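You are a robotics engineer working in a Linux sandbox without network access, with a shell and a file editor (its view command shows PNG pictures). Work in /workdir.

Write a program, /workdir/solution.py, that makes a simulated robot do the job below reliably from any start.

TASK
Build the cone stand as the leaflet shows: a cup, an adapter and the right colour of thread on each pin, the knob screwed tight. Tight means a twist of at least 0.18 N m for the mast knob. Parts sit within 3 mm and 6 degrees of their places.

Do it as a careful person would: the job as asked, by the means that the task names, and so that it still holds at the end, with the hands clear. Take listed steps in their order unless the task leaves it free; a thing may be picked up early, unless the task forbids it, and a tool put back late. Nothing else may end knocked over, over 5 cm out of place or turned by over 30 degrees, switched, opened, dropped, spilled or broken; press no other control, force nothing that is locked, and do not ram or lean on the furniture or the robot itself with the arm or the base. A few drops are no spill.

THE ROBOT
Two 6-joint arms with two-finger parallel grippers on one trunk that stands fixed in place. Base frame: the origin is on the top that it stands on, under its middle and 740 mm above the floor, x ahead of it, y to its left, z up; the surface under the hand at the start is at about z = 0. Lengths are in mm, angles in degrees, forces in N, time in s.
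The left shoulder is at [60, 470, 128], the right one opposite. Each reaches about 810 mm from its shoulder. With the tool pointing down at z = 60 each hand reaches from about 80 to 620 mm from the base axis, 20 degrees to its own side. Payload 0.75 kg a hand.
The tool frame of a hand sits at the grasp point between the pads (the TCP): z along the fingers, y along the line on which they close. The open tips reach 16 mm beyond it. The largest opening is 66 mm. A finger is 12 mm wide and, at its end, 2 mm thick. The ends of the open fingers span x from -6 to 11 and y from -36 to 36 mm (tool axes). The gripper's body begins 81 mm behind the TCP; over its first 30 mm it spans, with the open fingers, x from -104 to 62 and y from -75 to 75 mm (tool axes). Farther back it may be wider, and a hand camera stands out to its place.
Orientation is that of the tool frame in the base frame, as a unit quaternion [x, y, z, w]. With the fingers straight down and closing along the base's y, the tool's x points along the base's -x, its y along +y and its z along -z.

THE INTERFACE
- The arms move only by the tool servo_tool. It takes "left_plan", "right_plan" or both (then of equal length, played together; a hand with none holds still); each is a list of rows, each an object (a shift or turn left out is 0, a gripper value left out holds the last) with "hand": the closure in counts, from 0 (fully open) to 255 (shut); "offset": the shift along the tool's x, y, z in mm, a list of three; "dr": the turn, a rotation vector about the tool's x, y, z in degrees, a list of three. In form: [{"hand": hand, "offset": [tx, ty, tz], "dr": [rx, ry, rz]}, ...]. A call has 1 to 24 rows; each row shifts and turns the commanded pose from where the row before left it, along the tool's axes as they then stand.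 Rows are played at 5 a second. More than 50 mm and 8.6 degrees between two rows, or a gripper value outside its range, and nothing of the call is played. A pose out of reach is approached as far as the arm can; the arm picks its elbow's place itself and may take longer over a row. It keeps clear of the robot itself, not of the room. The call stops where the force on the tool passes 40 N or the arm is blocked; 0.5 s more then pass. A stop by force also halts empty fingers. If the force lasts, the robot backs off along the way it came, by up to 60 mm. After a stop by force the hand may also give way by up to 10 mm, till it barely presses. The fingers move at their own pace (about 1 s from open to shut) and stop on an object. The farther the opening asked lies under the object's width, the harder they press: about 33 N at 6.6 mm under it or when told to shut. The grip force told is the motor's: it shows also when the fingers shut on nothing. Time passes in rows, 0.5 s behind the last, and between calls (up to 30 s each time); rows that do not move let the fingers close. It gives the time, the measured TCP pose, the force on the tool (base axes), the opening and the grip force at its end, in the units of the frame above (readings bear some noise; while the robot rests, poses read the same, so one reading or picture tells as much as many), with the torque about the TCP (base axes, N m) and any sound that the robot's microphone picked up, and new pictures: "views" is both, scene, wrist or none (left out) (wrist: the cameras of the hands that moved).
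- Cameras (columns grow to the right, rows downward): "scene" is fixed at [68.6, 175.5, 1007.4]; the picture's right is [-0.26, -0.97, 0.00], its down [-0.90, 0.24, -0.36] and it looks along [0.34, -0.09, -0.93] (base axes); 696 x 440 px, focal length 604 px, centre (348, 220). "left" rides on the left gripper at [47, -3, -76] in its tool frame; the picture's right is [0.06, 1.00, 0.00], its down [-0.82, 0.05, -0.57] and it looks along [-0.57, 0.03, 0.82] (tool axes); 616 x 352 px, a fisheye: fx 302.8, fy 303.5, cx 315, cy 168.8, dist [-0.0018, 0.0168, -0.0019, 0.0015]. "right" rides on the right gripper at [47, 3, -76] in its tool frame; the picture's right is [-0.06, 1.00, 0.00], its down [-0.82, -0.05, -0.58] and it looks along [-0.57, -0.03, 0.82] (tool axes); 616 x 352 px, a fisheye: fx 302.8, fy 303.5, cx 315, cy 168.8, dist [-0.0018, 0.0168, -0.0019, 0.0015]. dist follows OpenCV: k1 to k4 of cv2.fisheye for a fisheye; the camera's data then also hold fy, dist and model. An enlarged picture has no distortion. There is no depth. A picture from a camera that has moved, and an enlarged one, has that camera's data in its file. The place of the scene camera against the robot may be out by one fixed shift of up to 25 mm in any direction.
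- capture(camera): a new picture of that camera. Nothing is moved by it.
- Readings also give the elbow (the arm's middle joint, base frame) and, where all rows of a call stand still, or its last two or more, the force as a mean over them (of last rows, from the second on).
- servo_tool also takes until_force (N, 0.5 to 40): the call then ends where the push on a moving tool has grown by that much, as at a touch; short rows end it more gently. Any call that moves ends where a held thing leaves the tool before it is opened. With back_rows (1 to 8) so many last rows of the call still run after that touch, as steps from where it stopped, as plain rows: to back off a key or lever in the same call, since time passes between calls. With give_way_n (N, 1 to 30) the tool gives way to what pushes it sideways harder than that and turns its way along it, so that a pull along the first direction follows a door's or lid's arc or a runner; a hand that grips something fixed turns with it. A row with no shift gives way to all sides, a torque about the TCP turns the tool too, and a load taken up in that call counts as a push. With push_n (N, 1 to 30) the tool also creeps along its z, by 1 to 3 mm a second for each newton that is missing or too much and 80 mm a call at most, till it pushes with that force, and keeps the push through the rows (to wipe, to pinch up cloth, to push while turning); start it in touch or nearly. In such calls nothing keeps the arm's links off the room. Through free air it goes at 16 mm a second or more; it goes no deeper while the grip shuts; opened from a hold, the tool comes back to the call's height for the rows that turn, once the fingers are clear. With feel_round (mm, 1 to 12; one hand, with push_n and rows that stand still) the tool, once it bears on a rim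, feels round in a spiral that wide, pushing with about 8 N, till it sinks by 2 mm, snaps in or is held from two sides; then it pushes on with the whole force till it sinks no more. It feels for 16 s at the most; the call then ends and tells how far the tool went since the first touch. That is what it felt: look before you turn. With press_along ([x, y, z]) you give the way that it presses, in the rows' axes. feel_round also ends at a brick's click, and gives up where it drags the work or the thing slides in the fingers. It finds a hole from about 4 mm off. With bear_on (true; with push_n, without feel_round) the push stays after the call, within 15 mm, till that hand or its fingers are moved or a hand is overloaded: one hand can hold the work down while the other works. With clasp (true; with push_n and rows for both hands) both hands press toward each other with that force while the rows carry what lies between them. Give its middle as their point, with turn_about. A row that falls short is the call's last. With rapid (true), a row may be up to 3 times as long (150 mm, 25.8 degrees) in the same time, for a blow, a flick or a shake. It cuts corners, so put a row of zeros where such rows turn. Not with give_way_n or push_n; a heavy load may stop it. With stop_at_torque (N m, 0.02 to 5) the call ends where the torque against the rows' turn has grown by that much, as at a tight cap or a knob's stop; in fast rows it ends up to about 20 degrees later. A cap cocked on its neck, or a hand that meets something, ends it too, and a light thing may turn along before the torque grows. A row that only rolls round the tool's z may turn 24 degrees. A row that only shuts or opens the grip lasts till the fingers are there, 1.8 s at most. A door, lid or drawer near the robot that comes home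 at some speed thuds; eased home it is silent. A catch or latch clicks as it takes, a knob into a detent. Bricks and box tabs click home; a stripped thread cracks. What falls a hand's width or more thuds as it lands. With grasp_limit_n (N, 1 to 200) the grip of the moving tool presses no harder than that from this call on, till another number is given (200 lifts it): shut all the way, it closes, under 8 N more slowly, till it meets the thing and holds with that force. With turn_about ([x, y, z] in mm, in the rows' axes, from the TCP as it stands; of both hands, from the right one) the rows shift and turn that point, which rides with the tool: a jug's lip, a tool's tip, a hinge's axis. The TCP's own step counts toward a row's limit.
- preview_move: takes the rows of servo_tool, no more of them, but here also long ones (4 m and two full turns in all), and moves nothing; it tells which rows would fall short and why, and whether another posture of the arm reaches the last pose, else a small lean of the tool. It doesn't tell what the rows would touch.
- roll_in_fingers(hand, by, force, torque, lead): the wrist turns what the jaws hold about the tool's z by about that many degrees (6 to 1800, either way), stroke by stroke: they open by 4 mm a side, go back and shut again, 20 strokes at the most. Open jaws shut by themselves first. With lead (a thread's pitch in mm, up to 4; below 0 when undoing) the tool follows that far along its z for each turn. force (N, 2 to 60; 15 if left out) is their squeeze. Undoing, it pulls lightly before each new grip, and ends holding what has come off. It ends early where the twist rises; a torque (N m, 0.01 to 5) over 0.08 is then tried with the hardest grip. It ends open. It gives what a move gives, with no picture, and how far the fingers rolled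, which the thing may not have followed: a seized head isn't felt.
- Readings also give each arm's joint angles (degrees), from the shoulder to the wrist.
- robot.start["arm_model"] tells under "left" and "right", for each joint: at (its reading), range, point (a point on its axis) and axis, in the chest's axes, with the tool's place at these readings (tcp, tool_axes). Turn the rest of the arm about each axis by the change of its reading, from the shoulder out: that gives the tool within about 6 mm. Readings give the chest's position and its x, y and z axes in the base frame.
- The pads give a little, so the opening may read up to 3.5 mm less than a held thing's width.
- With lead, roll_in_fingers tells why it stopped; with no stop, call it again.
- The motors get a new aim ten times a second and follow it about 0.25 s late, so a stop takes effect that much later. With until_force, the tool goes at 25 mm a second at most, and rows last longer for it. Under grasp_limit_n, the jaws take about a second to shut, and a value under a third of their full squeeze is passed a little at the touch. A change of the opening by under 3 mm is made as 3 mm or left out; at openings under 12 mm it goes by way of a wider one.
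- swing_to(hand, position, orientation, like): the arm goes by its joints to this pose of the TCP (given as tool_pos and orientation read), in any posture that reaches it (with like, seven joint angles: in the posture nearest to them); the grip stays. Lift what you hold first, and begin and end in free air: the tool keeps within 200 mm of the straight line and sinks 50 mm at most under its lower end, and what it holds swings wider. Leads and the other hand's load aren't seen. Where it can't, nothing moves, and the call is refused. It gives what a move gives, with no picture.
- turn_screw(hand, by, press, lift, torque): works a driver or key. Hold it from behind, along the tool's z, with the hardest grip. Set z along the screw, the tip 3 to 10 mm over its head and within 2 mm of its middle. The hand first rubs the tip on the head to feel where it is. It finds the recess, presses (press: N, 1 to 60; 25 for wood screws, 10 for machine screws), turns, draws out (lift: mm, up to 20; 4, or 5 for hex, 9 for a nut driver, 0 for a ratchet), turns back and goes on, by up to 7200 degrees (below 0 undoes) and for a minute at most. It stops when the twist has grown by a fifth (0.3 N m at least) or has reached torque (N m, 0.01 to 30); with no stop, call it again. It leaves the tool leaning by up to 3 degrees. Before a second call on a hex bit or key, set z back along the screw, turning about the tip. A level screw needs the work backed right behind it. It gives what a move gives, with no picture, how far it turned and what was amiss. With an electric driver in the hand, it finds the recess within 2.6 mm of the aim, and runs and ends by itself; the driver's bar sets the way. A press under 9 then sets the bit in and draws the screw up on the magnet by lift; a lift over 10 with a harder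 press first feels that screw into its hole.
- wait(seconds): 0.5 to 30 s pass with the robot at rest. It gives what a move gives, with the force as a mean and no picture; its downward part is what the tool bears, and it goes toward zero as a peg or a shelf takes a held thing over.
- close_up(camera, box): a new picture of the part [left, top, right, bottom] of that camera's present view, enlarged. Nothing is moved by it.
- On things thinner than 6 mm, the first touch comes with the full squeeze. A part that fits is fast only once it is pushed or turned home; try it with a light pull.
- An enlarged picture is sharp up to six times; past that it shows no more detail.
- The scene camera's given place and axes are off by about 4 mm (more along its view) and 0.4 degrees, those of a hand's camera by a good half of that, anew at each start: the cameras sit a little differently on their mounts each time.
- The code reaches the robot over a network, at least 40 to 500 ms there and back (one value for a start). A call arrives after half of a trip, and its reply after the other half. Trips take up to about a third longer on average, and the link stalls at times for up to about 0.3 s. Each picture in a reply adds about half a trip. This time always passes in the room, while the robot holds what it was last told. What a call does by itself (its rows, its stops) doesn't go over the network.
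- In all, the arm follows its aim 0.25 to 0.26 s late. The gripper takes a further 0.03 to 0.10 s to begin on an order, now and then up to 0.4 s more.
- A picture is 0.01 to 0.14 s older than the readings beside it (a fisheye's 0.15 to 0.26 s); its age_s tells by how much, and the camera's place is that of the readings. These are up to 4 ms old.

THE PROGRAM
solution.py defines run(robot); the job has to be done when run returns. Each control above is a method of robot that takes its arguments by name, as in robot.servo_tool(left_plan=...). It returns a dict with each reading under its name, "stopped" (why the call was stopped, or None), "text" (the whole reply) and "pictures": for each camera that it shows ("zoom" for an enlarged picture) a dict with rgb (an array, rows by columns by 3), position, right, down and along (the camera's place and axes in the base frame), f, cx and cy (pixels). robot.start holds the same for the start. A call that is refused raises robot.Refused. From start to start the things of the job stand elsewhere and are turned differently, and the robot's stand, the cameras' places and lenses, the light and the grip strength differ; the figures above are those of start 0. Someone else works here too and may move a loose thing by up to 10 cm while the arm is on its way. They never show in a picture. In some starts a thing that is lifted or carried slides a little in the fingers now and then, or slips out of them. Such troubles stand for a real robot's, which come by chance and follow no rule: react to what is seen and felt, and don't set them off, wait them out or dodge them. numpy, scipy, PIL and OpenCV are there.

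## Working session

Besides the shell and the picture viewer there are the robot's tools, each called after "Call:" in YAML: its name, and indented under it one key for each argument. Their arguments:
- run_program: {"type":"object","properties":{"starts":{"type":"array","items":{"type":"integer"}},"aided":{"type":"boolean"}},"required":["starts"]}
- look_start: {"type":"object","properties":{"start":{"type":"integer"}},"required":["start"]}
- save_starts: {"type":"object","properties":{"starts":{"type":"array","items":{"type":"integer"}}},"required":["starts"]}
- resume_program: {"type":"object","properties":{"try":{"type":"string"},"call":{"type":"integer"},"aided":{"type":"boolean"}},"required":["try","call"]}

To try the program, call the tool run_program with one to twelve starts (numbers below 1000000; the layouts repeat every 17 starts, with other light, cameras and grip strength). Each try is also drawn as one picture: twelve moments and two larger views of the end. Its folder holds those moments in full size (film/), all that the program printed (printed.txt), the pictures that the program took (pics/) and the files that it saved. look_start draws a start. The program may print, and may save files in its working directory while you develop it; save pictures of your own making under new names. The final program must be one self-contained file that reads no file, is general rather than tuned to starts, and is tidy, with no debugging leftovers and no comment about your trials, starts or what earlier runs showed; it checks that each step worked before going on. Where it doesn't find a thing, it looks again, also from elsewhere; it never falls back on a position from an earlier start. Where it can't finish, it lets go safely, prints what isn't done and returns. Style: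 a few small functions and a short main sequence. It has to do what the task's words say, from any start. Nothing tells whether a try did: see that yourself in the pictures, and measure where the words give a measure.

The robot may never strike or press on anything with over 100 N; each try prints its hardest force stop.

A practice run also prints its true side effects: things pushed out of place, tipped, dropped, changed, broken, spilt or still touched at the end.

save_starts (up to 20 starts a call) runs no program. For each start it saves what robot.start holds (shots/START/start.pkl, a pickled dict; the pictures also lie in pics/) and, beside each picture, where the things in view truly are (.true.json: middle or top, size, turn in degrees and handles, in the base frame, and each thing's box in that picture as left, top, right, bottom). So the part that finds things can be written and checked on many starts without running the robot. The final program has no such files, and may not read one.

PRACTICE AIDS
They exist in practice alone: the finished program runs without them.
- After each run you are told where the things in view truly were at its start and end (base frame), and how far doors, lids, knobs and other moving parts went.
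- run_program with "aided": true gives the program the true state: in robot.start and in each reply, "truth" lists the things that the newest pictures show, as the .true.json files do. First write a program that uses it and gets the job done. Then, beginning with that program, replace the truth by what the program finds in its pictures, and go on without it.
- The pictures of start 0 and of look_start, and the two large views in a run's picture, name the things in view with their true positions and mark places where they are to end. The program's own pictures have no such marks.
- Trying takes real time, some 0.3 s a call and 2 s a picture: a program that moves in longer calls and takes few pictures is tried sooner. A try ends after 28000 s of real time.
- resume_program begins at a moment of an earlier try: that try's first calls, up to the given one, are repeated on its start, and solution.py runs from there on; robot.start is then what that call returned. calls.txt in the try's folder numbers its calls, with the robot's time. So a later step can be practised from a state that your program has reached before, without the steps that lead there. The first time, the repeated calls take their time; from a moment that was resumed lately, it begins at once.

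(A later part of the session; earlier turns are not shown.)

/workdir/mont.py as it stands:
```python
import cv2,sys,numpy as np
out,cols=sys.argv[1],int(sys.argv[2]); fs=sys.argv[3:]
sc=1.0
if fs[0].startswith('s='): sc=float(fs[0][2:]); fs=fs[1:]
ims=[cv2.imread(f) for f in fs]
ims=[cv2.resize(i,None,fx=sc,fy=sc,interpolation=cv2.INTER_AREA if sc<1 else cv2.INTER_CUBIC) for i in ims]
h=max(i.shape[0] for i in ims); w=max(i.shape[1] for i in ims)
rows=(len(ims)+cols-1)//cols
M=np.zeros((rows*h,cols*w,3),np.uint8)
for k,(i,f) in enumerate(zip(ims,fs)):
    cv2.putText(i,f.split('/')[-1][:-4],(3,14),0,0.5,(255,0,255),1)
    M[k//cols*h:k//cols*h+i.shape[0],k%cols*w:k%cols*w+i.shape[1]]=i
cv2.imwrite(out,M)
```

View /tmp/a.png

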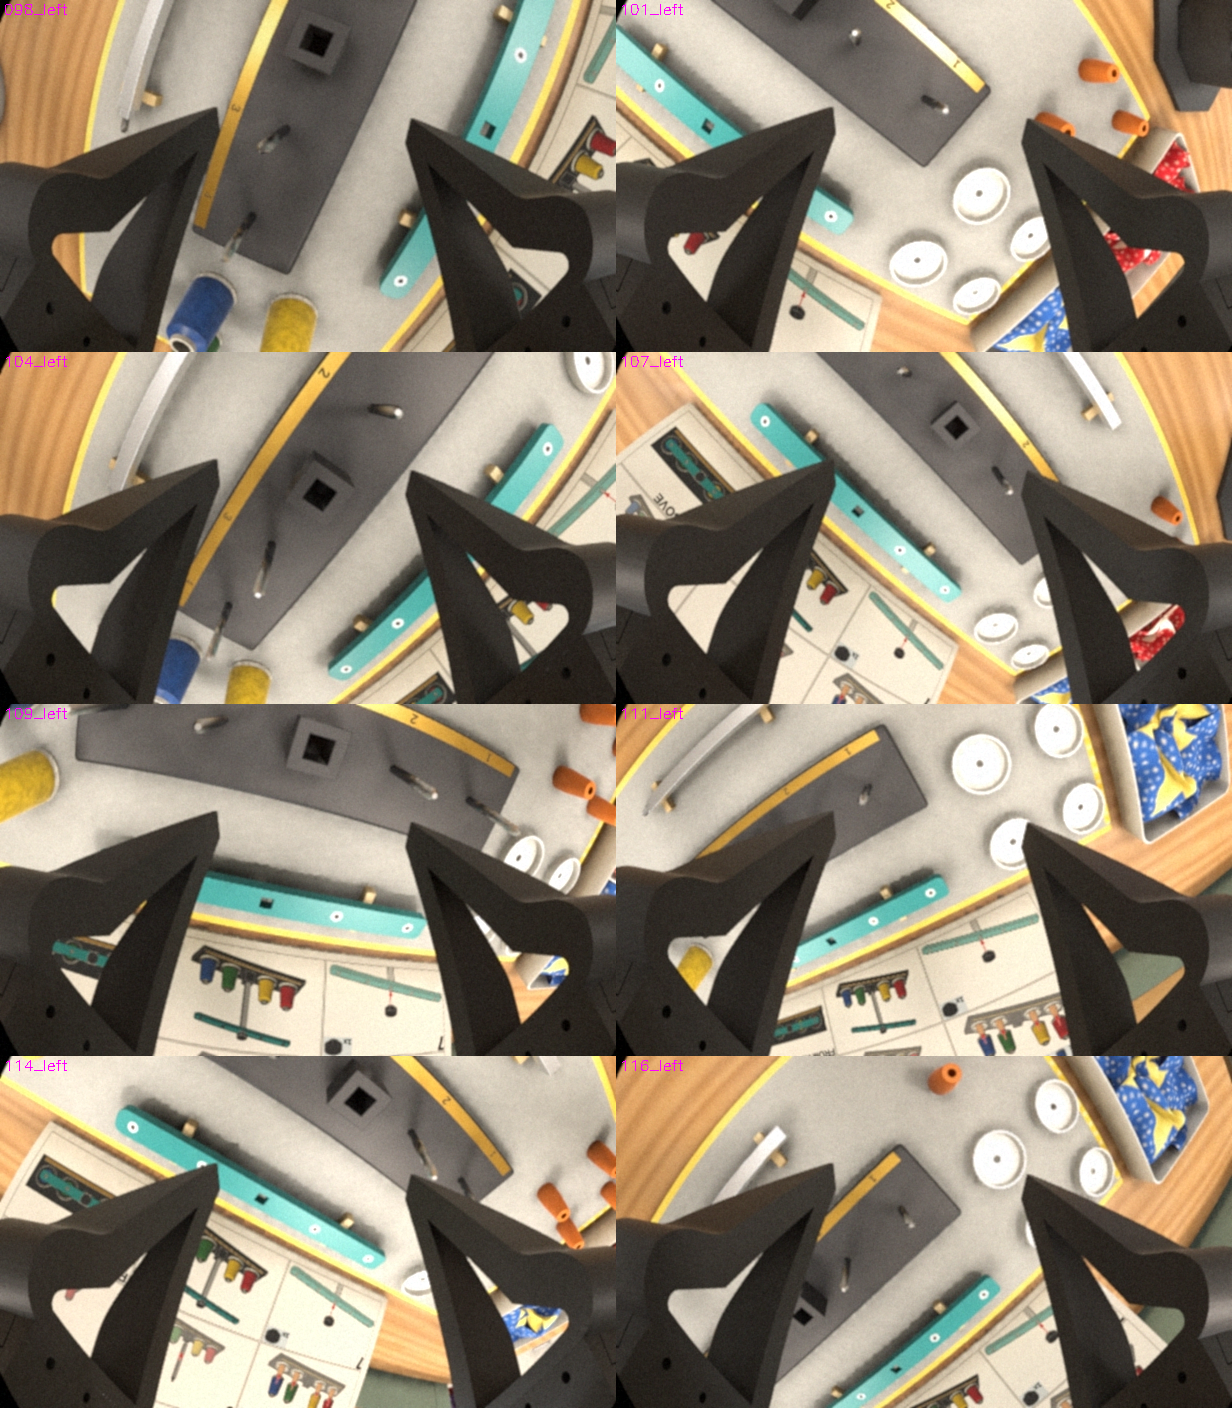

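```bash
cd /workdir; cat > geo.py <<'E'
import numpy as np, cv2
from scipy.spatial.transform import Rotation as Rot
def T_of(R,p):
    T=np.eye(4); T[:3,:3]=R; T[:3,3]=p; return T
def cam_T(pic):
    M=np.array([pic['right'],pic['down'],pic['along']],float).T
    u,_,vt=np.linalg.svd(M); return T_of(u@vt,pic['position'])
def proj(pic,Pc):
    Pc=np.asarray(Pc,float); x,y,z=Pc[...,0],Pc[...,1],Pc[...,2]
    if pic.get('model')=='fisheye':
        r=np.hypot(x,y)+1e-9; th=np.arctan2(r,z); k=pic['dist']; t2=th*th
        s=th*(1+t2*(k[0]+t2*(k[1]+t2*(k[2]+t2*k[3]))))/r
    else: s=1/z
    return np.stack([pic['cx']+pic['f']*x*s,pic['cy']+pic.get('fy',pic['f'])*y*s],-1)
def rays(pic,uv):
    uv=np.asarray(uv,float); x=(uv[...,0]-pic['cx'])/pic['f']; y=(uv[...,1]-pic['cy'])/pic.get('fy',pic['f'])
    if pic.get('model')=='fisheye':
        d=np.hypot(x,y)+1e-9; th=d.copy(); k=pic['dist']
        for _ in range(8):
            t2=th*th; th=d/(1+t2*(k[0]+t2*(k[1]+t2*(k[2]+t2*k[3]))))
        return np.stack([x/d*np.sin(th),y/d*np.sin(th),np.cos(th)],-1)
    v=np.stack([x,y,np.ones_like(x)],-1); return v/np.linalg.norm(v,axis=-1,keepdims=True)
def ap(T,P): return np.asarray(P,float)@T[:3,:3].T+T[:3,3]
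def on_z(pic,uv,z,T=None):
    T=cam_T(pic) if T is None else T; d=rays(pic,uv)@T[:3,:3].T
    return T[:3,3]+d*((z-T[2,3])/d[...,2])[...,None]
def load(f):
    import json
    p=json.load(open(f[:-4]+'.json')); p['rgb']=cv2.imread(f)[...,::-1].copy(); return p
E
python3 - <<'E'
from geo import *
np.set_printoptions(precision=1,suppress=True)
p=load('runs/003_start0/pics/011_zoom.png')
o=np.array([696,0])
for n,pts,z in [('plate',[(741,255),(1300,108),(1343,245),(771,403)],20),('strip',[(781,376),(1324,230),(1328,246),(785,393)],20),('tips',[(803,276),(930,243),(1138,188),(1260,155)],76),('feet',[(821,307),(940,276),(1139,223),(1257,192)],20),('sock',[(1008,213),(1057,200),(1068,246),(1019,259)],50),('hole',[(1023,221),(1047,215),(1053,239),(1029,245)],50),('eye',[(774,105),(891,75),(988,50),(1085,26)],27)]:
    print(n,on_z(p,np.array(pts)-o,z).tolist().__repr__()[:0],on_z(p,np.array(pts)-o,z)[:,:2].round(1).tolist())
E
cat > solution.py <<'E'
import sys; sys.path.insert(0,'/workdir')
from geo import *
import pickle
def down(yaw=0,pitch=0,roll=0):
    return Rot.from_euler('z',yaw,degrees=True)*Rot.from_quat([0,1,0,0])*Rot.from_euler('yx',[pitch,roll],degrees=True)
def run(robot):
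    log=[]
    def view(h,at,yaw,pitch,d,zs,zoom=3):
        R=down(yaw,pitch)
        p=np.array(at)-R.apply([47,0,-76])-R.apply([-0.50,0,0.866])*d
        try: robot.swing_to(hand=h,position=list(p+[0,0,10]),orientation=list(R.as_quat()))
        except robot.Refused as e: print(at,yaw,pitch,e); return
        r=robot.servo_tool(**{h+'_plan':[dict(offset=[0,0,0])]*2},views='wrist'); print(at,p.round(),r[h+'_tool_pos'])
        pic=r['pictures'][h]; r['zooms']=[]
        for z in zs:
            u=proj(pic,ap(np.linalg.inv(cam_T(pic)),z)); w,hh=308/zoom,176/zoom
            r['zooms'].append(robot.close_up(camera=h,box=[int(v) for v in (u[0]-w,u[1]-hh,u[0]+w,u[1]+hh)]))
        log.append(r)
    def up(h,p): robot.swing_to(hand=h,position=p,orientation=[0,1,0,0])
    up('right',[250,-330,300])
    view('left',[377,150,50],-80,0,170,[[377,150,50],[377,200,60]])
    view('left',[377,200,60],-60,-25,170,[[377,150,50],[377,200,60]])
    view('left',[377,264,60],-60,-25,170,[[377,264,60]])
    up('left',[330,300,200])
    view('left',[267,60,24],-50,0,170,[[267,70,24]],4)
    view('left',[267,240,24],-50,0,170,[[267,230,24]],4)
    view('left',[487,150,24],-70,0,190,[[487,150,24]],4)
    up('left',[330,300,200])
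    view('left',[405,355,14],0,0,150,[[405,355,14]],2.5)
    view('left',[405,355,14],0,-25,170,[[405,355,14]],2.5)
    view('left',[322,360,24],0,0,150,[[322,360,24]],3)
    view('left',[322,360,24],0,-30,170,[[322,360,24]],3)
    up('left',[300,350,250])
    view('right',[297,-79,16],50,0,170,[[297,-79,16]],4)
    view('right',[297,-79,16],50,-30,190,[[297,-79,16]],4)
    up('right',[350,-200,200])
    view('right',[369,-119,41],50,-25,190,[[369,-119,41]],2)
    view('right',[495,-225,17],0,0,170,[[495,-225,17]],2)
    view('right',[495,-225,17],-70,-10,170,[[495,-225,17]],2)
    pickle.dump(log,open('log.pkl','wb'))
E
```

```text
plate  [[408.7, 307.8], [410.9, 14.6], [334.6, 14.6], [330.7, 307.9]]
strip  [[342.6, 300.6], [344.7, 21.5], [336.1, 22.0], [333.8, 300.3]]
tips  [[371.6, 274.1], [371.8, 212.6], [372.5, 110.3], [373.3, 49.2]]
feet  [[371.8, 274.5], [371.9, 213.8], [372.7, 110.7], [372.9, 48.6]]
sock  [[385.2, 173.3], [385.4, 148.5], [361.1, 149.0], [361.0, 173.7]]
hole  [[379.3, 167.2], [379.2, 155.1], [366.5, 155.2], [366.6, 167.3]]
eye  [[480.6, 275.5], [481.1, 214.0], [481.6, 162.6], [481.5, 110.8]]
```

Call:
run_program:
  starts: [0]
  aided: true

```text
start 0: the program ran to its end; ended at 50 s after 52 calls; force stops 0; side effects: none; picture: runs/005_start0/film.png
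truly, at the start (base frame, mm): cone stand base middle [377.0, 150.0, 42.0], turned -90.0 degrees; spool cup middle [487.0, 355.0, 14.0], turned 90.0 degrees; cone adapter middle [322.0, 360.0, 26.0], turned 90.0 degrees; red embroidery cone middle [495.0, -225.0, 17.0], turned 168.0 degrees; spool cup middle [405.0, 355.0, 14.0], turned 90.0 degrees; cone adapter middle [254.0, 360.0, 26.0], turned 90.0 degrees; yellow embroidery cone middle [434.0, -40.0, 41.0], turned -78.0 degrees; spool cup middle [487.0, 435.0, 14.0], turned 90.0 degrees; cone adapter middle [322.0, 430.0, 26.0], turned 90.0 degrees; green embroidery cone middle [369.0, -119.0, 41.0], turned -89.0 degrees; spool cup middle [405.0, 435.0, 14.0], turned 90.0 degrees; cone adapter middle [254.0, 430.0, 26.0], turned 90.0 degrees; blue embroidery cone middle [367.0, -55.0, 41.0], turned 90.0 degrees; square mast middle [267.0, 146.0, 24.0], turned 127.0 degrees; thread guide bar middle [487.0, 150.0, 23.0], turned -90.0 degrees; mast knob middle [297.0, -79.0, 16.0], turned 25.0 degrees
truly, at the end (base frame, mm): cone stand base middle [377.0, 150.0, 42.0], turned -90.0 degrees; spool cup middle [487.0, 355.0, 14.0], turned 90.0 degrees; cone adapter middle [322.0, 360.0, 26.0], turned 90.0 degrees; red embroidery cone middle [495.0, -225.0, 17.0], turned 168.0 degrees; spool cup middle [405.0, 355.0, 14.0], turned 90.0 degrees; cone adapter middle [254.0, 360.0, 26.0], turned 90.0 degrees; yellow embroidery cone middle [434.0, -40.0, 41.0], turned -78.0 degrees; spool cup middle [487.0, 435.0, 14.0], turned 90.0 degrees; cone adapter middle [322.0, 430.0, 26.0], turned 90.0 degrees; green embroidery cone middle [369.0, -119.0, 41.0], turned -89.0 degrees; spool cup middle [405.0, 435.0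, 14.0], turned 90.0 degrees; cone adapter middle [254.0, 430.0, 26.0], turned 90.0 degrees; blue embroidery cone middle [367.0, -55.0, 41.0], turned 90.0 degrees; square mast middle [267.0, 146.0, 24.0], turned 127.0 degrees; thread guide bar middle [487.0, 150.0, 23.0], turned -90.0 degrees; mast knob middle [297.0, -79.0, 16.0], turned 25.0 degrees
[377, 150, 50] [370. 187. 121.] [368.1, 186.3, 118.8]
[377, 200, 60] [345. 256. 108.] [342.4, 255.7, 110.6]
[377, 264, 60] [345. 320. 108.] [343.5, 319.2, 112.8]
[267, 60, 24] [243.  89.  95.] [240.2, 94.5, 97.6]
[267, 240, 24] [243. 269.  95.] [240.5, 268.9, 100.7]
[487, 150, 24] [471. 195. 113.] [466.6, 196.0, 113.7]
[405, 355, 14] [377. 355.  68.] [375.7, 353.7, 75.9]
[405, 355, 14] [340. 355.  62.] [339.7, 357.3, 67.0]
[322, 360, 24] [294. 360.  78.] [288.5, 361.8, 83.4]
[322, 360, 24] [253. 360.  67.] [253.1, 361.4, 74.2]
[297, -79, 16] [ 273. -108.   87.] [270.2, -113.7, 89.8]
[297, -79, 16] [ 242. -145.   69.] [243.0, -147.2, 70.8]
[369, -119, 41] [ 317. -181.  101.] [316.6, -183.5, 101.9]
[495, -225, 17] [ 457. -225.   88.] [451.6, -226.8, 89.6]
[495, -225, 17] [ 478. -178.   81.] [475.2, -182.6, 80.5]
```

```bash
cd /workdir; P=runs/005_start0/pics; python3 mont.py /tmp/a.png 3 $(ls $P/*_zoom.png | sed -n 1,9p); python3 mont.py /tmp/b.png 3 $(ls $P/*_zoom.png | sed -n 10,18p); cat $(ls $P/*_zoom.json | head -1)
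```

```text
{"position": [359.2, 230.4, 195.9], "right": [0.9723, 0.2329, -0.0199], "down": [0.2048, -0.8078, 0.5527], "along": [0.1126, -0.5415, -0.8332], "f": 849.0, "cx": 301.4, "cy": 375.5, "age_s": 0.194}
```

View /tmp/a.png

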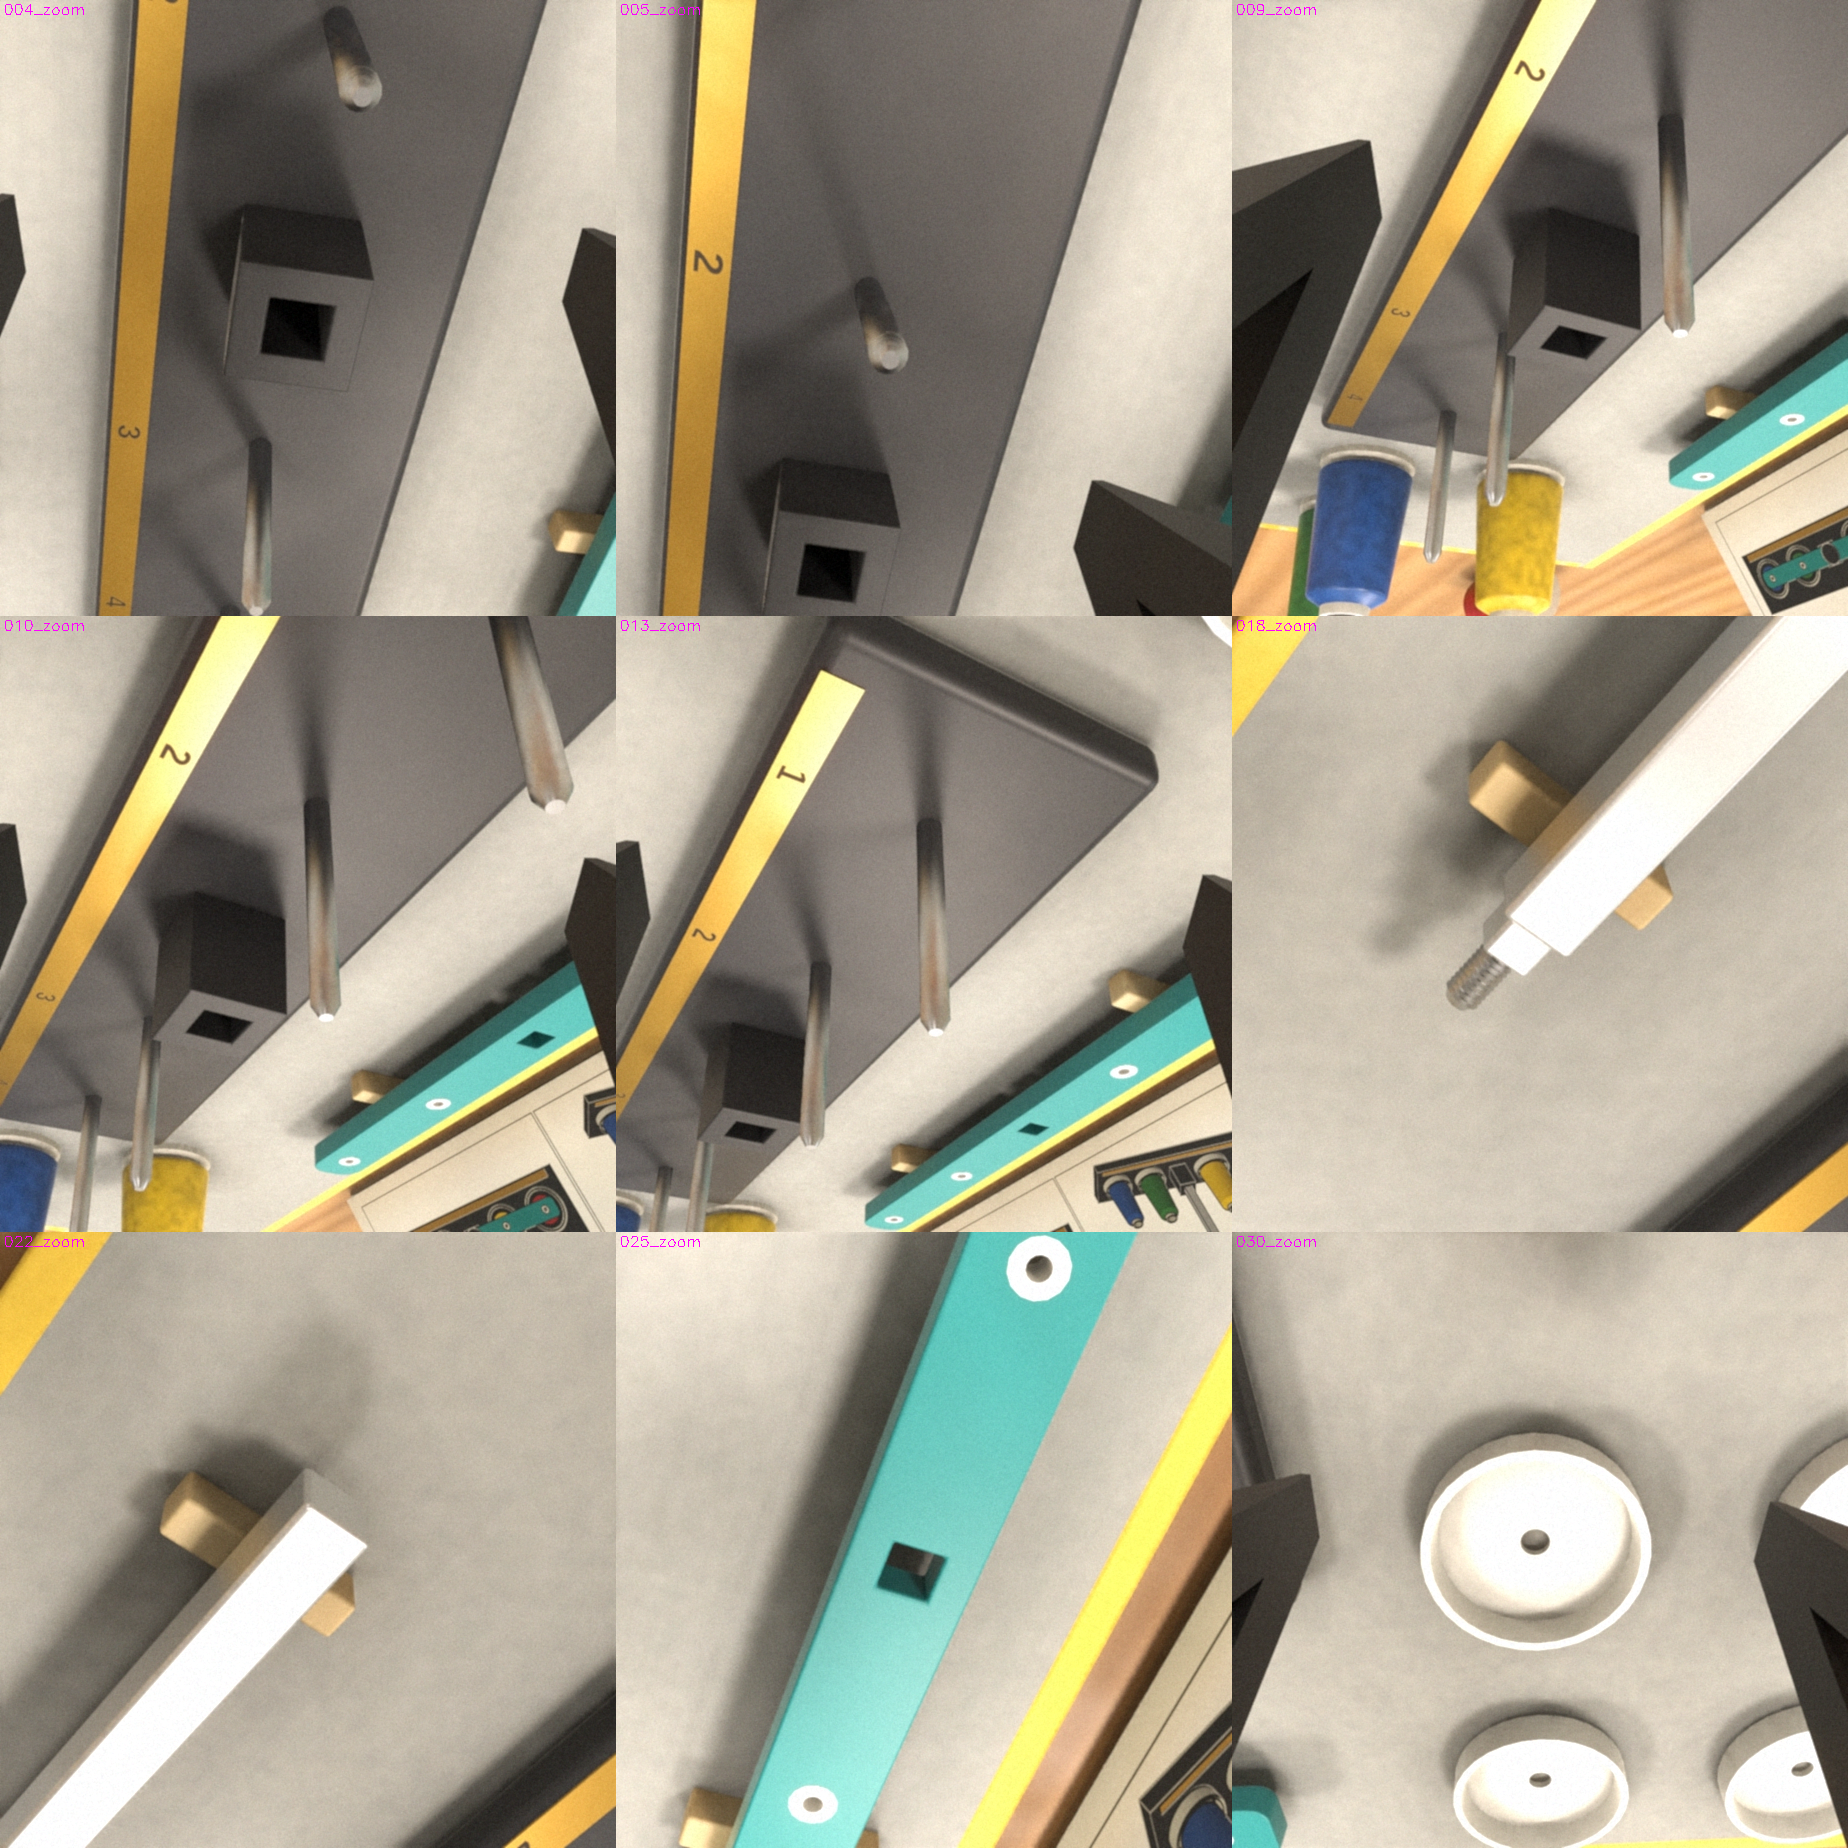

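View /tmp/b.png

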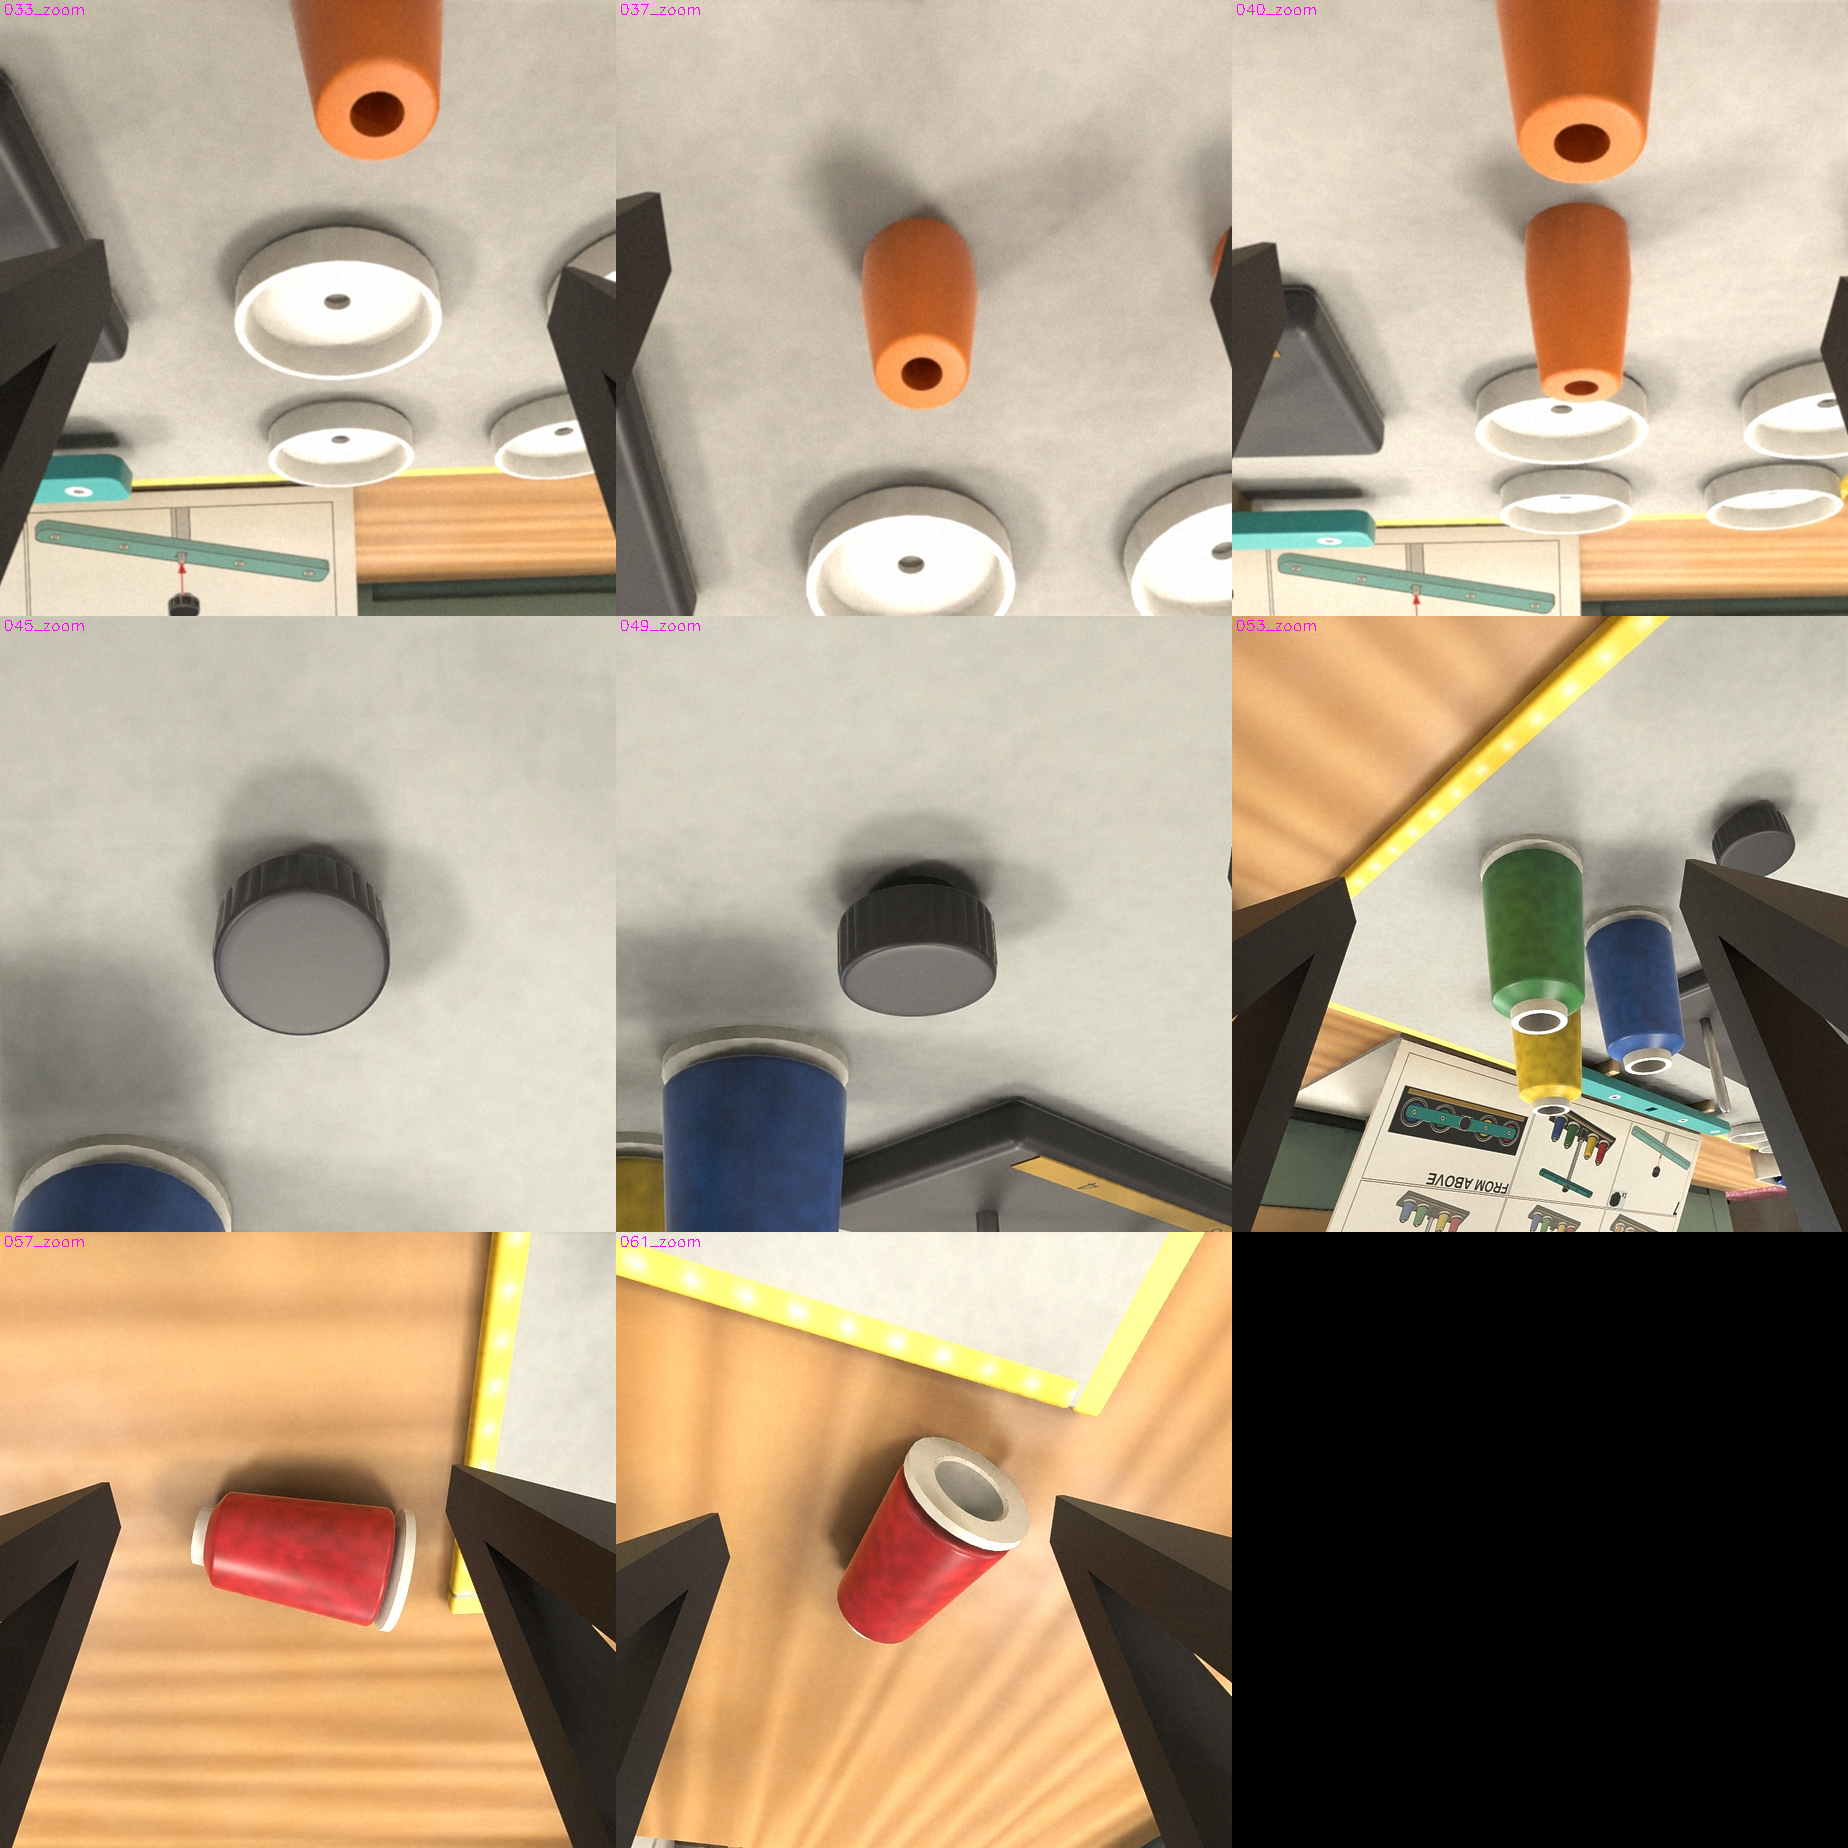

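```bash
mkdir -p /workdir/dev; cd /workdir; mv geo.py mont.py dev/; cd dev; cat > gt.py <<'E'
"""dev: whole-scene edge fit, for measuring part sizes and true camera poses"""
from geo import *
from scipy.optimize import least_squares
from scipy.ndimage import map_coordinates
np.set_printoptions(precision=2,suppress=True,linewidth=170)
LUM=np.array([1,1,1])/3; YEL=np.array([.7,.3,-1]); TEAL=np.array([-1,.6,.4]); ORA=np.array([1,-.5,-.5])
def line(a,b,out,w,step=4,n=None):
    a,b=np.array(a,float),np.array(b,float); n=n or max(2,int(round(np.linalg.norm(b-a)/step)))
    s=(np.arange(n)+.5)/n; P=a+s[:,None]*(b-a); t=(b-a)/np.linalg.norm(b-a)
    return np.hstack([P,np.tile(np.r_[t,out,w],(n,1))])
def circle(c,r,w,n=24,sgn=1):
    a=np.arange(n)*2*np.pi/n; o=np.c_[np.cos(a),np.sin(a),0*a]
    return np.hstack([np.array(c)+r*o,np.c_[-o[:,1],o[:,0],0*a],o*sgn,np.tile(w,(n,1))])
def rect(x0,x1,y0,y1,z,w,nx,ny,m=1.):
    return np.vstack([line([x0,y0+m,z],[x0,y1-m,z],[-1,0,0],w,n=ny),line([x1,y0+m,z],[x1,y1-m,z],[1,0,0],w,n=ny),line([x0+m,y0,z],[x1-m,y0,z],[0,-1,0],w,n=nx),line([x0+m,y1,z],[x1-m,y1,z],[0,1,0],w,n=nx)])
def box_sil(x0,x1,y0,y1,z0,z1,r,eye,w,nx,ny,m=5):
    E=rect(x0+r,x1-r,y0+r,y1-r,z1-r,w,nx,ny,m)
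    near=((eye-E[:,:3])*E[:,6:9]).sum(1)>r
    E[near,2]=z0+r
    n=np.cross(E[:,3:6],E[:,:3]-eye); n/=np.linalg.norm(n,axis=1,keepdims=True); n*=np.sign((n*E[:,6:9]).sum(1))[:,None]
    E[:,:3]+=r*n; E[:,6:9]=n
    return E,near
P0=dict(zt=20.,sx0=-37.5,sx1=-28.5,sl=142.,r=2.5,bw=40.,bl=150.,hz=50.,hh=6.3,bar_z=27.,bar_w=11.,eye1=52.,eye2=114.,eyer=4.5,cup_hz=10.,cup_hr=3.4,cup_r=25.5,cup_z=19.,
   mx0=207.,mx1=537.,my0=-170.,my1=470.,mz=8.,cupdx=0.,cupdy=0.,bardx=0.,bardy=0.)
def scene(q,eye):
    L=[];lab=[]
    def add(n,E,ok=None):
        E=np.hstack([E,np.ones((len(E),1))])
        if ok is not None: E[:,12]=ok
        L.append(E); lab.extend([n]*len(E))
    add('strip',rect(377+q['sx0'],377+q['sx1'],150-q['sl'],150+q['sl'],q['zt'],YEL,3,60))
    E,near=box_sil(377-q['bw'],377+q['bw'],150-q['bl'],150+q['bl'],8,q['zt'],q['r'],eye,-LUM,14,60); add('plate',E,~near)
    add('hole',rect(377-q['hh'],377+q['hh'],150-q['hh'],150+q['hh'],q['hz'],-LUM,5,5,2))
    bx,by=487+q['bardx'],150+q['bardy']
    E,near=box_sil(bx-q['bar_w'],bx+q['bar_w'],by-129,by+129,18,q['bar_z'],0.01,eye,TEAL,2,50,7); add('bar',E)
    for y in (-q['eye2'],-q['eye1'],q['eye1'],q['eye2']): add('eye',circle([bx,by+y,q['bar_z']],q['eyer'],-TEAL,10))
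    for c in [(487,355),(405,355),(487,435),(405,435)]:
        c=np.array(c)+[q['cupdx'],q['cupdy']]
        add('cuphole',circle([*c,q['cup_hz']],q['cup_hr'],-LUM,8))
        E=circle([*c,q['cup_z']],q['cup_r'],LUM,32); add('cup',E,((eye-E[:,:3])*E[:,6:9]).sum(1)<0)
    add('mat',rect(q['mx0'],q['mx1'],q['my0'],q['my1'],q['mz'],-YEL,40,70,12))
    return np.vstack(L),np.array(lab)
FING=np.array([[0,160],[60,158],[218,103],[224,132],[160,352],[0,352]]),np.array([[616,168],[555,165],[408,114],[400,146],[470,352],[616,352]])
def fmask(pic,base=None,flip=False):
    m=np.ones((352,616),np.uint8)
    for F in FING:
        F=F.copy()
        if flip: F[:,0]=630-F[:,0]
        cv2.fillPoly(m,[F],0)
    return cv2.erode(m,np.ones((9,9),np.uint8))
def to_img(pic,Tc,E):
    Ti=np.linalg.inv(Tc); Pc=ap(Ti,E[:,:3]); u=proj(pic,Pc)
    t=proj(pic,ap(Ti,E[:,:3]+.2*E[:,3:6]))-u; t/=np.linalg.norm(t,axis=1,keepdims=True)+1e-9
    n=np.c_[t[:,1],-t[:,0]]; n*=np.sign(((proj(pic,ap(Ti,E[:,:3]+.2*E[:,6:9]))-u)*n).sum(1))[:,None]
    H,W=pic['rgb'].shape[:2]
    ok=(Pc[:,2]>5)&(u[:,0]>3)&(u[:,0]<W-4)&(u[:,1]>3)&(u[:,1]<H-4)
    if pic.get('mask') is not None: ok[ok]&=pic['mask'][u[ok,1].astype(int),u[ok,0].astype(int)]>0
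    return u,n,ok
def search(pic,u,n,w,L,thr=5):
    img=pic['rgb'].astype(np.float32); s=np.arange(-L-2,L+2.01,.5); t=np.c_[-n[:,1],n[:,0]]
    v=0
    for k in (-1.5,0,1.5):
        g=(u+k*t)[:,None]+s[None,:,None]*n[:,None]
        v=v+cv2.remap(img,g[...,0].astype(np.float32),g[...,1].astype(np.float32),cv2.INTER_CUBIC,borderMode=cv2.BORDER_REPLICATE)/3
    v=(v*w[:,None]).sum(-1); d=(v[:,:-4]+v[:,1:-3]-v[:,3:-1]-v[:,4:])/3; s=s[2:-2]
    k=np.argmax((d*np.exp(-.5*(s/L)**2))[:,1:-1],1)+1; i=np.arange(len(k))
    for _ in range(3): k=np.clip(k+(d[i,k+1]>d[i,k])-(d[i,k-1]>d[i,k])*1,1,len(s)-2)
    a,b,c=d[i,k-1],d[i,k],d[i,k+1]
    return s[k]+.25*(a-c)/np.minimum(a-2*b+c,-1e-6),(b>thr)&(b>=a)&(b>=c)
def moved(T,x): return T@T_of(Rot.from_rotvec(x[:3]).as_matrix(),x[3:6])
def fit_cam(pic,T,q,Ls=(20,12,8,5,3,2),use=None):
    for L in Ls:
        E,lab=scene(q,T[:3,3]); u,n,ok=to_img(pic,T,E); ok&=E[:,12]>0
        if use: ok&=np.isin(lab,use)
        idx=np.where(ok)[0]; s,g=search(pic,u[idx],n[idx],E[idx,9:12],L); idx=idx[g]; m=u[idx]+s[g,None]*n[idx]; nn=n[idx]
        f=lambda x:((proj(pic,ap(np.linalg.inv(moved(T,x)),E[idx,:3]))-m)*nn).sum(1)
        r=least_squares(lambda x:np.r_[f(x),x[:3]*2,x[3:]*.02*L],np.zeros(6),loss='cauchy',f_scale=L/5,x_scale=[.01]*3+[1]*3); res=f(r.x); T=moved(T,r.x)
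    return T,dict(idx=idx,m=m,n=nn,res=res,lab=lab[idx],vis=ok.sum())
def draw(pic,T,E,sc=2,col=(255,0,255)):
    im=cv2.resize(pic['rgb'][...,::-1],None,fx=sc,fy=sc,interpolation=cv2.INTER_CUBIC); u,n,ok=to_img(pic,T,E)
    if E.shape[1]>12: ok&=E[:,12]>0
    for p in u[ok]: cv2.circle(im,tuple(int(v) for v in ((p+.5)*sc-.5)*16),16,col,-1,cv2.LINE_AA,4)
    return im
E
cat > t1.py <<'E'
from gt import *
import pickle
log=pickle.load(open('../runs/004_start0/log.pkl','rb'))
ims=[]
for r in log[:6]:
    pic=r['pictures']['left']; pic['mask']=fmask(pic); T0=cam_T(pic)
    T,info=fit_cam(pic,T0,P0,use=['strip','plate','bar','cup','cuphole'])
    D=np.linalg.inv(T0)@T; print(Rot.from_matrix(D[:3,:3]).as_rotvec(degrees=True),D[:3,3],info['vis'],(abs(info['res'])<1).sum())
    ims.append(draw(pic,T,scene(P0,T[:3,3])[0],1.5))
cv2.imwrite('/tmp/a.png',np.vstack([np.hstack(ims[k:k+2]) for k in (0,2,4)]))
E
python3 t1.py
```

```text
[0.04 1.88 3.35] [-3.36  0.03  2.42] 177 172
[-3.1  -0.86  2.45] [ 2.08 -6.19  4.19] 263 205
[-0.23  0.89  4.06] [ 0.19 -0.78  0.76] 230 221
[-3.12 -2.15  2.22] [ 4.83 -8.03  2.84] 272 236
[-2.66 -0.97  3.11] [ 1.66 -5.13  0.61] 206 200
[-1.12  0.58  3.8 ] [ 2.2  -2.66  0.83] 281 257
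```

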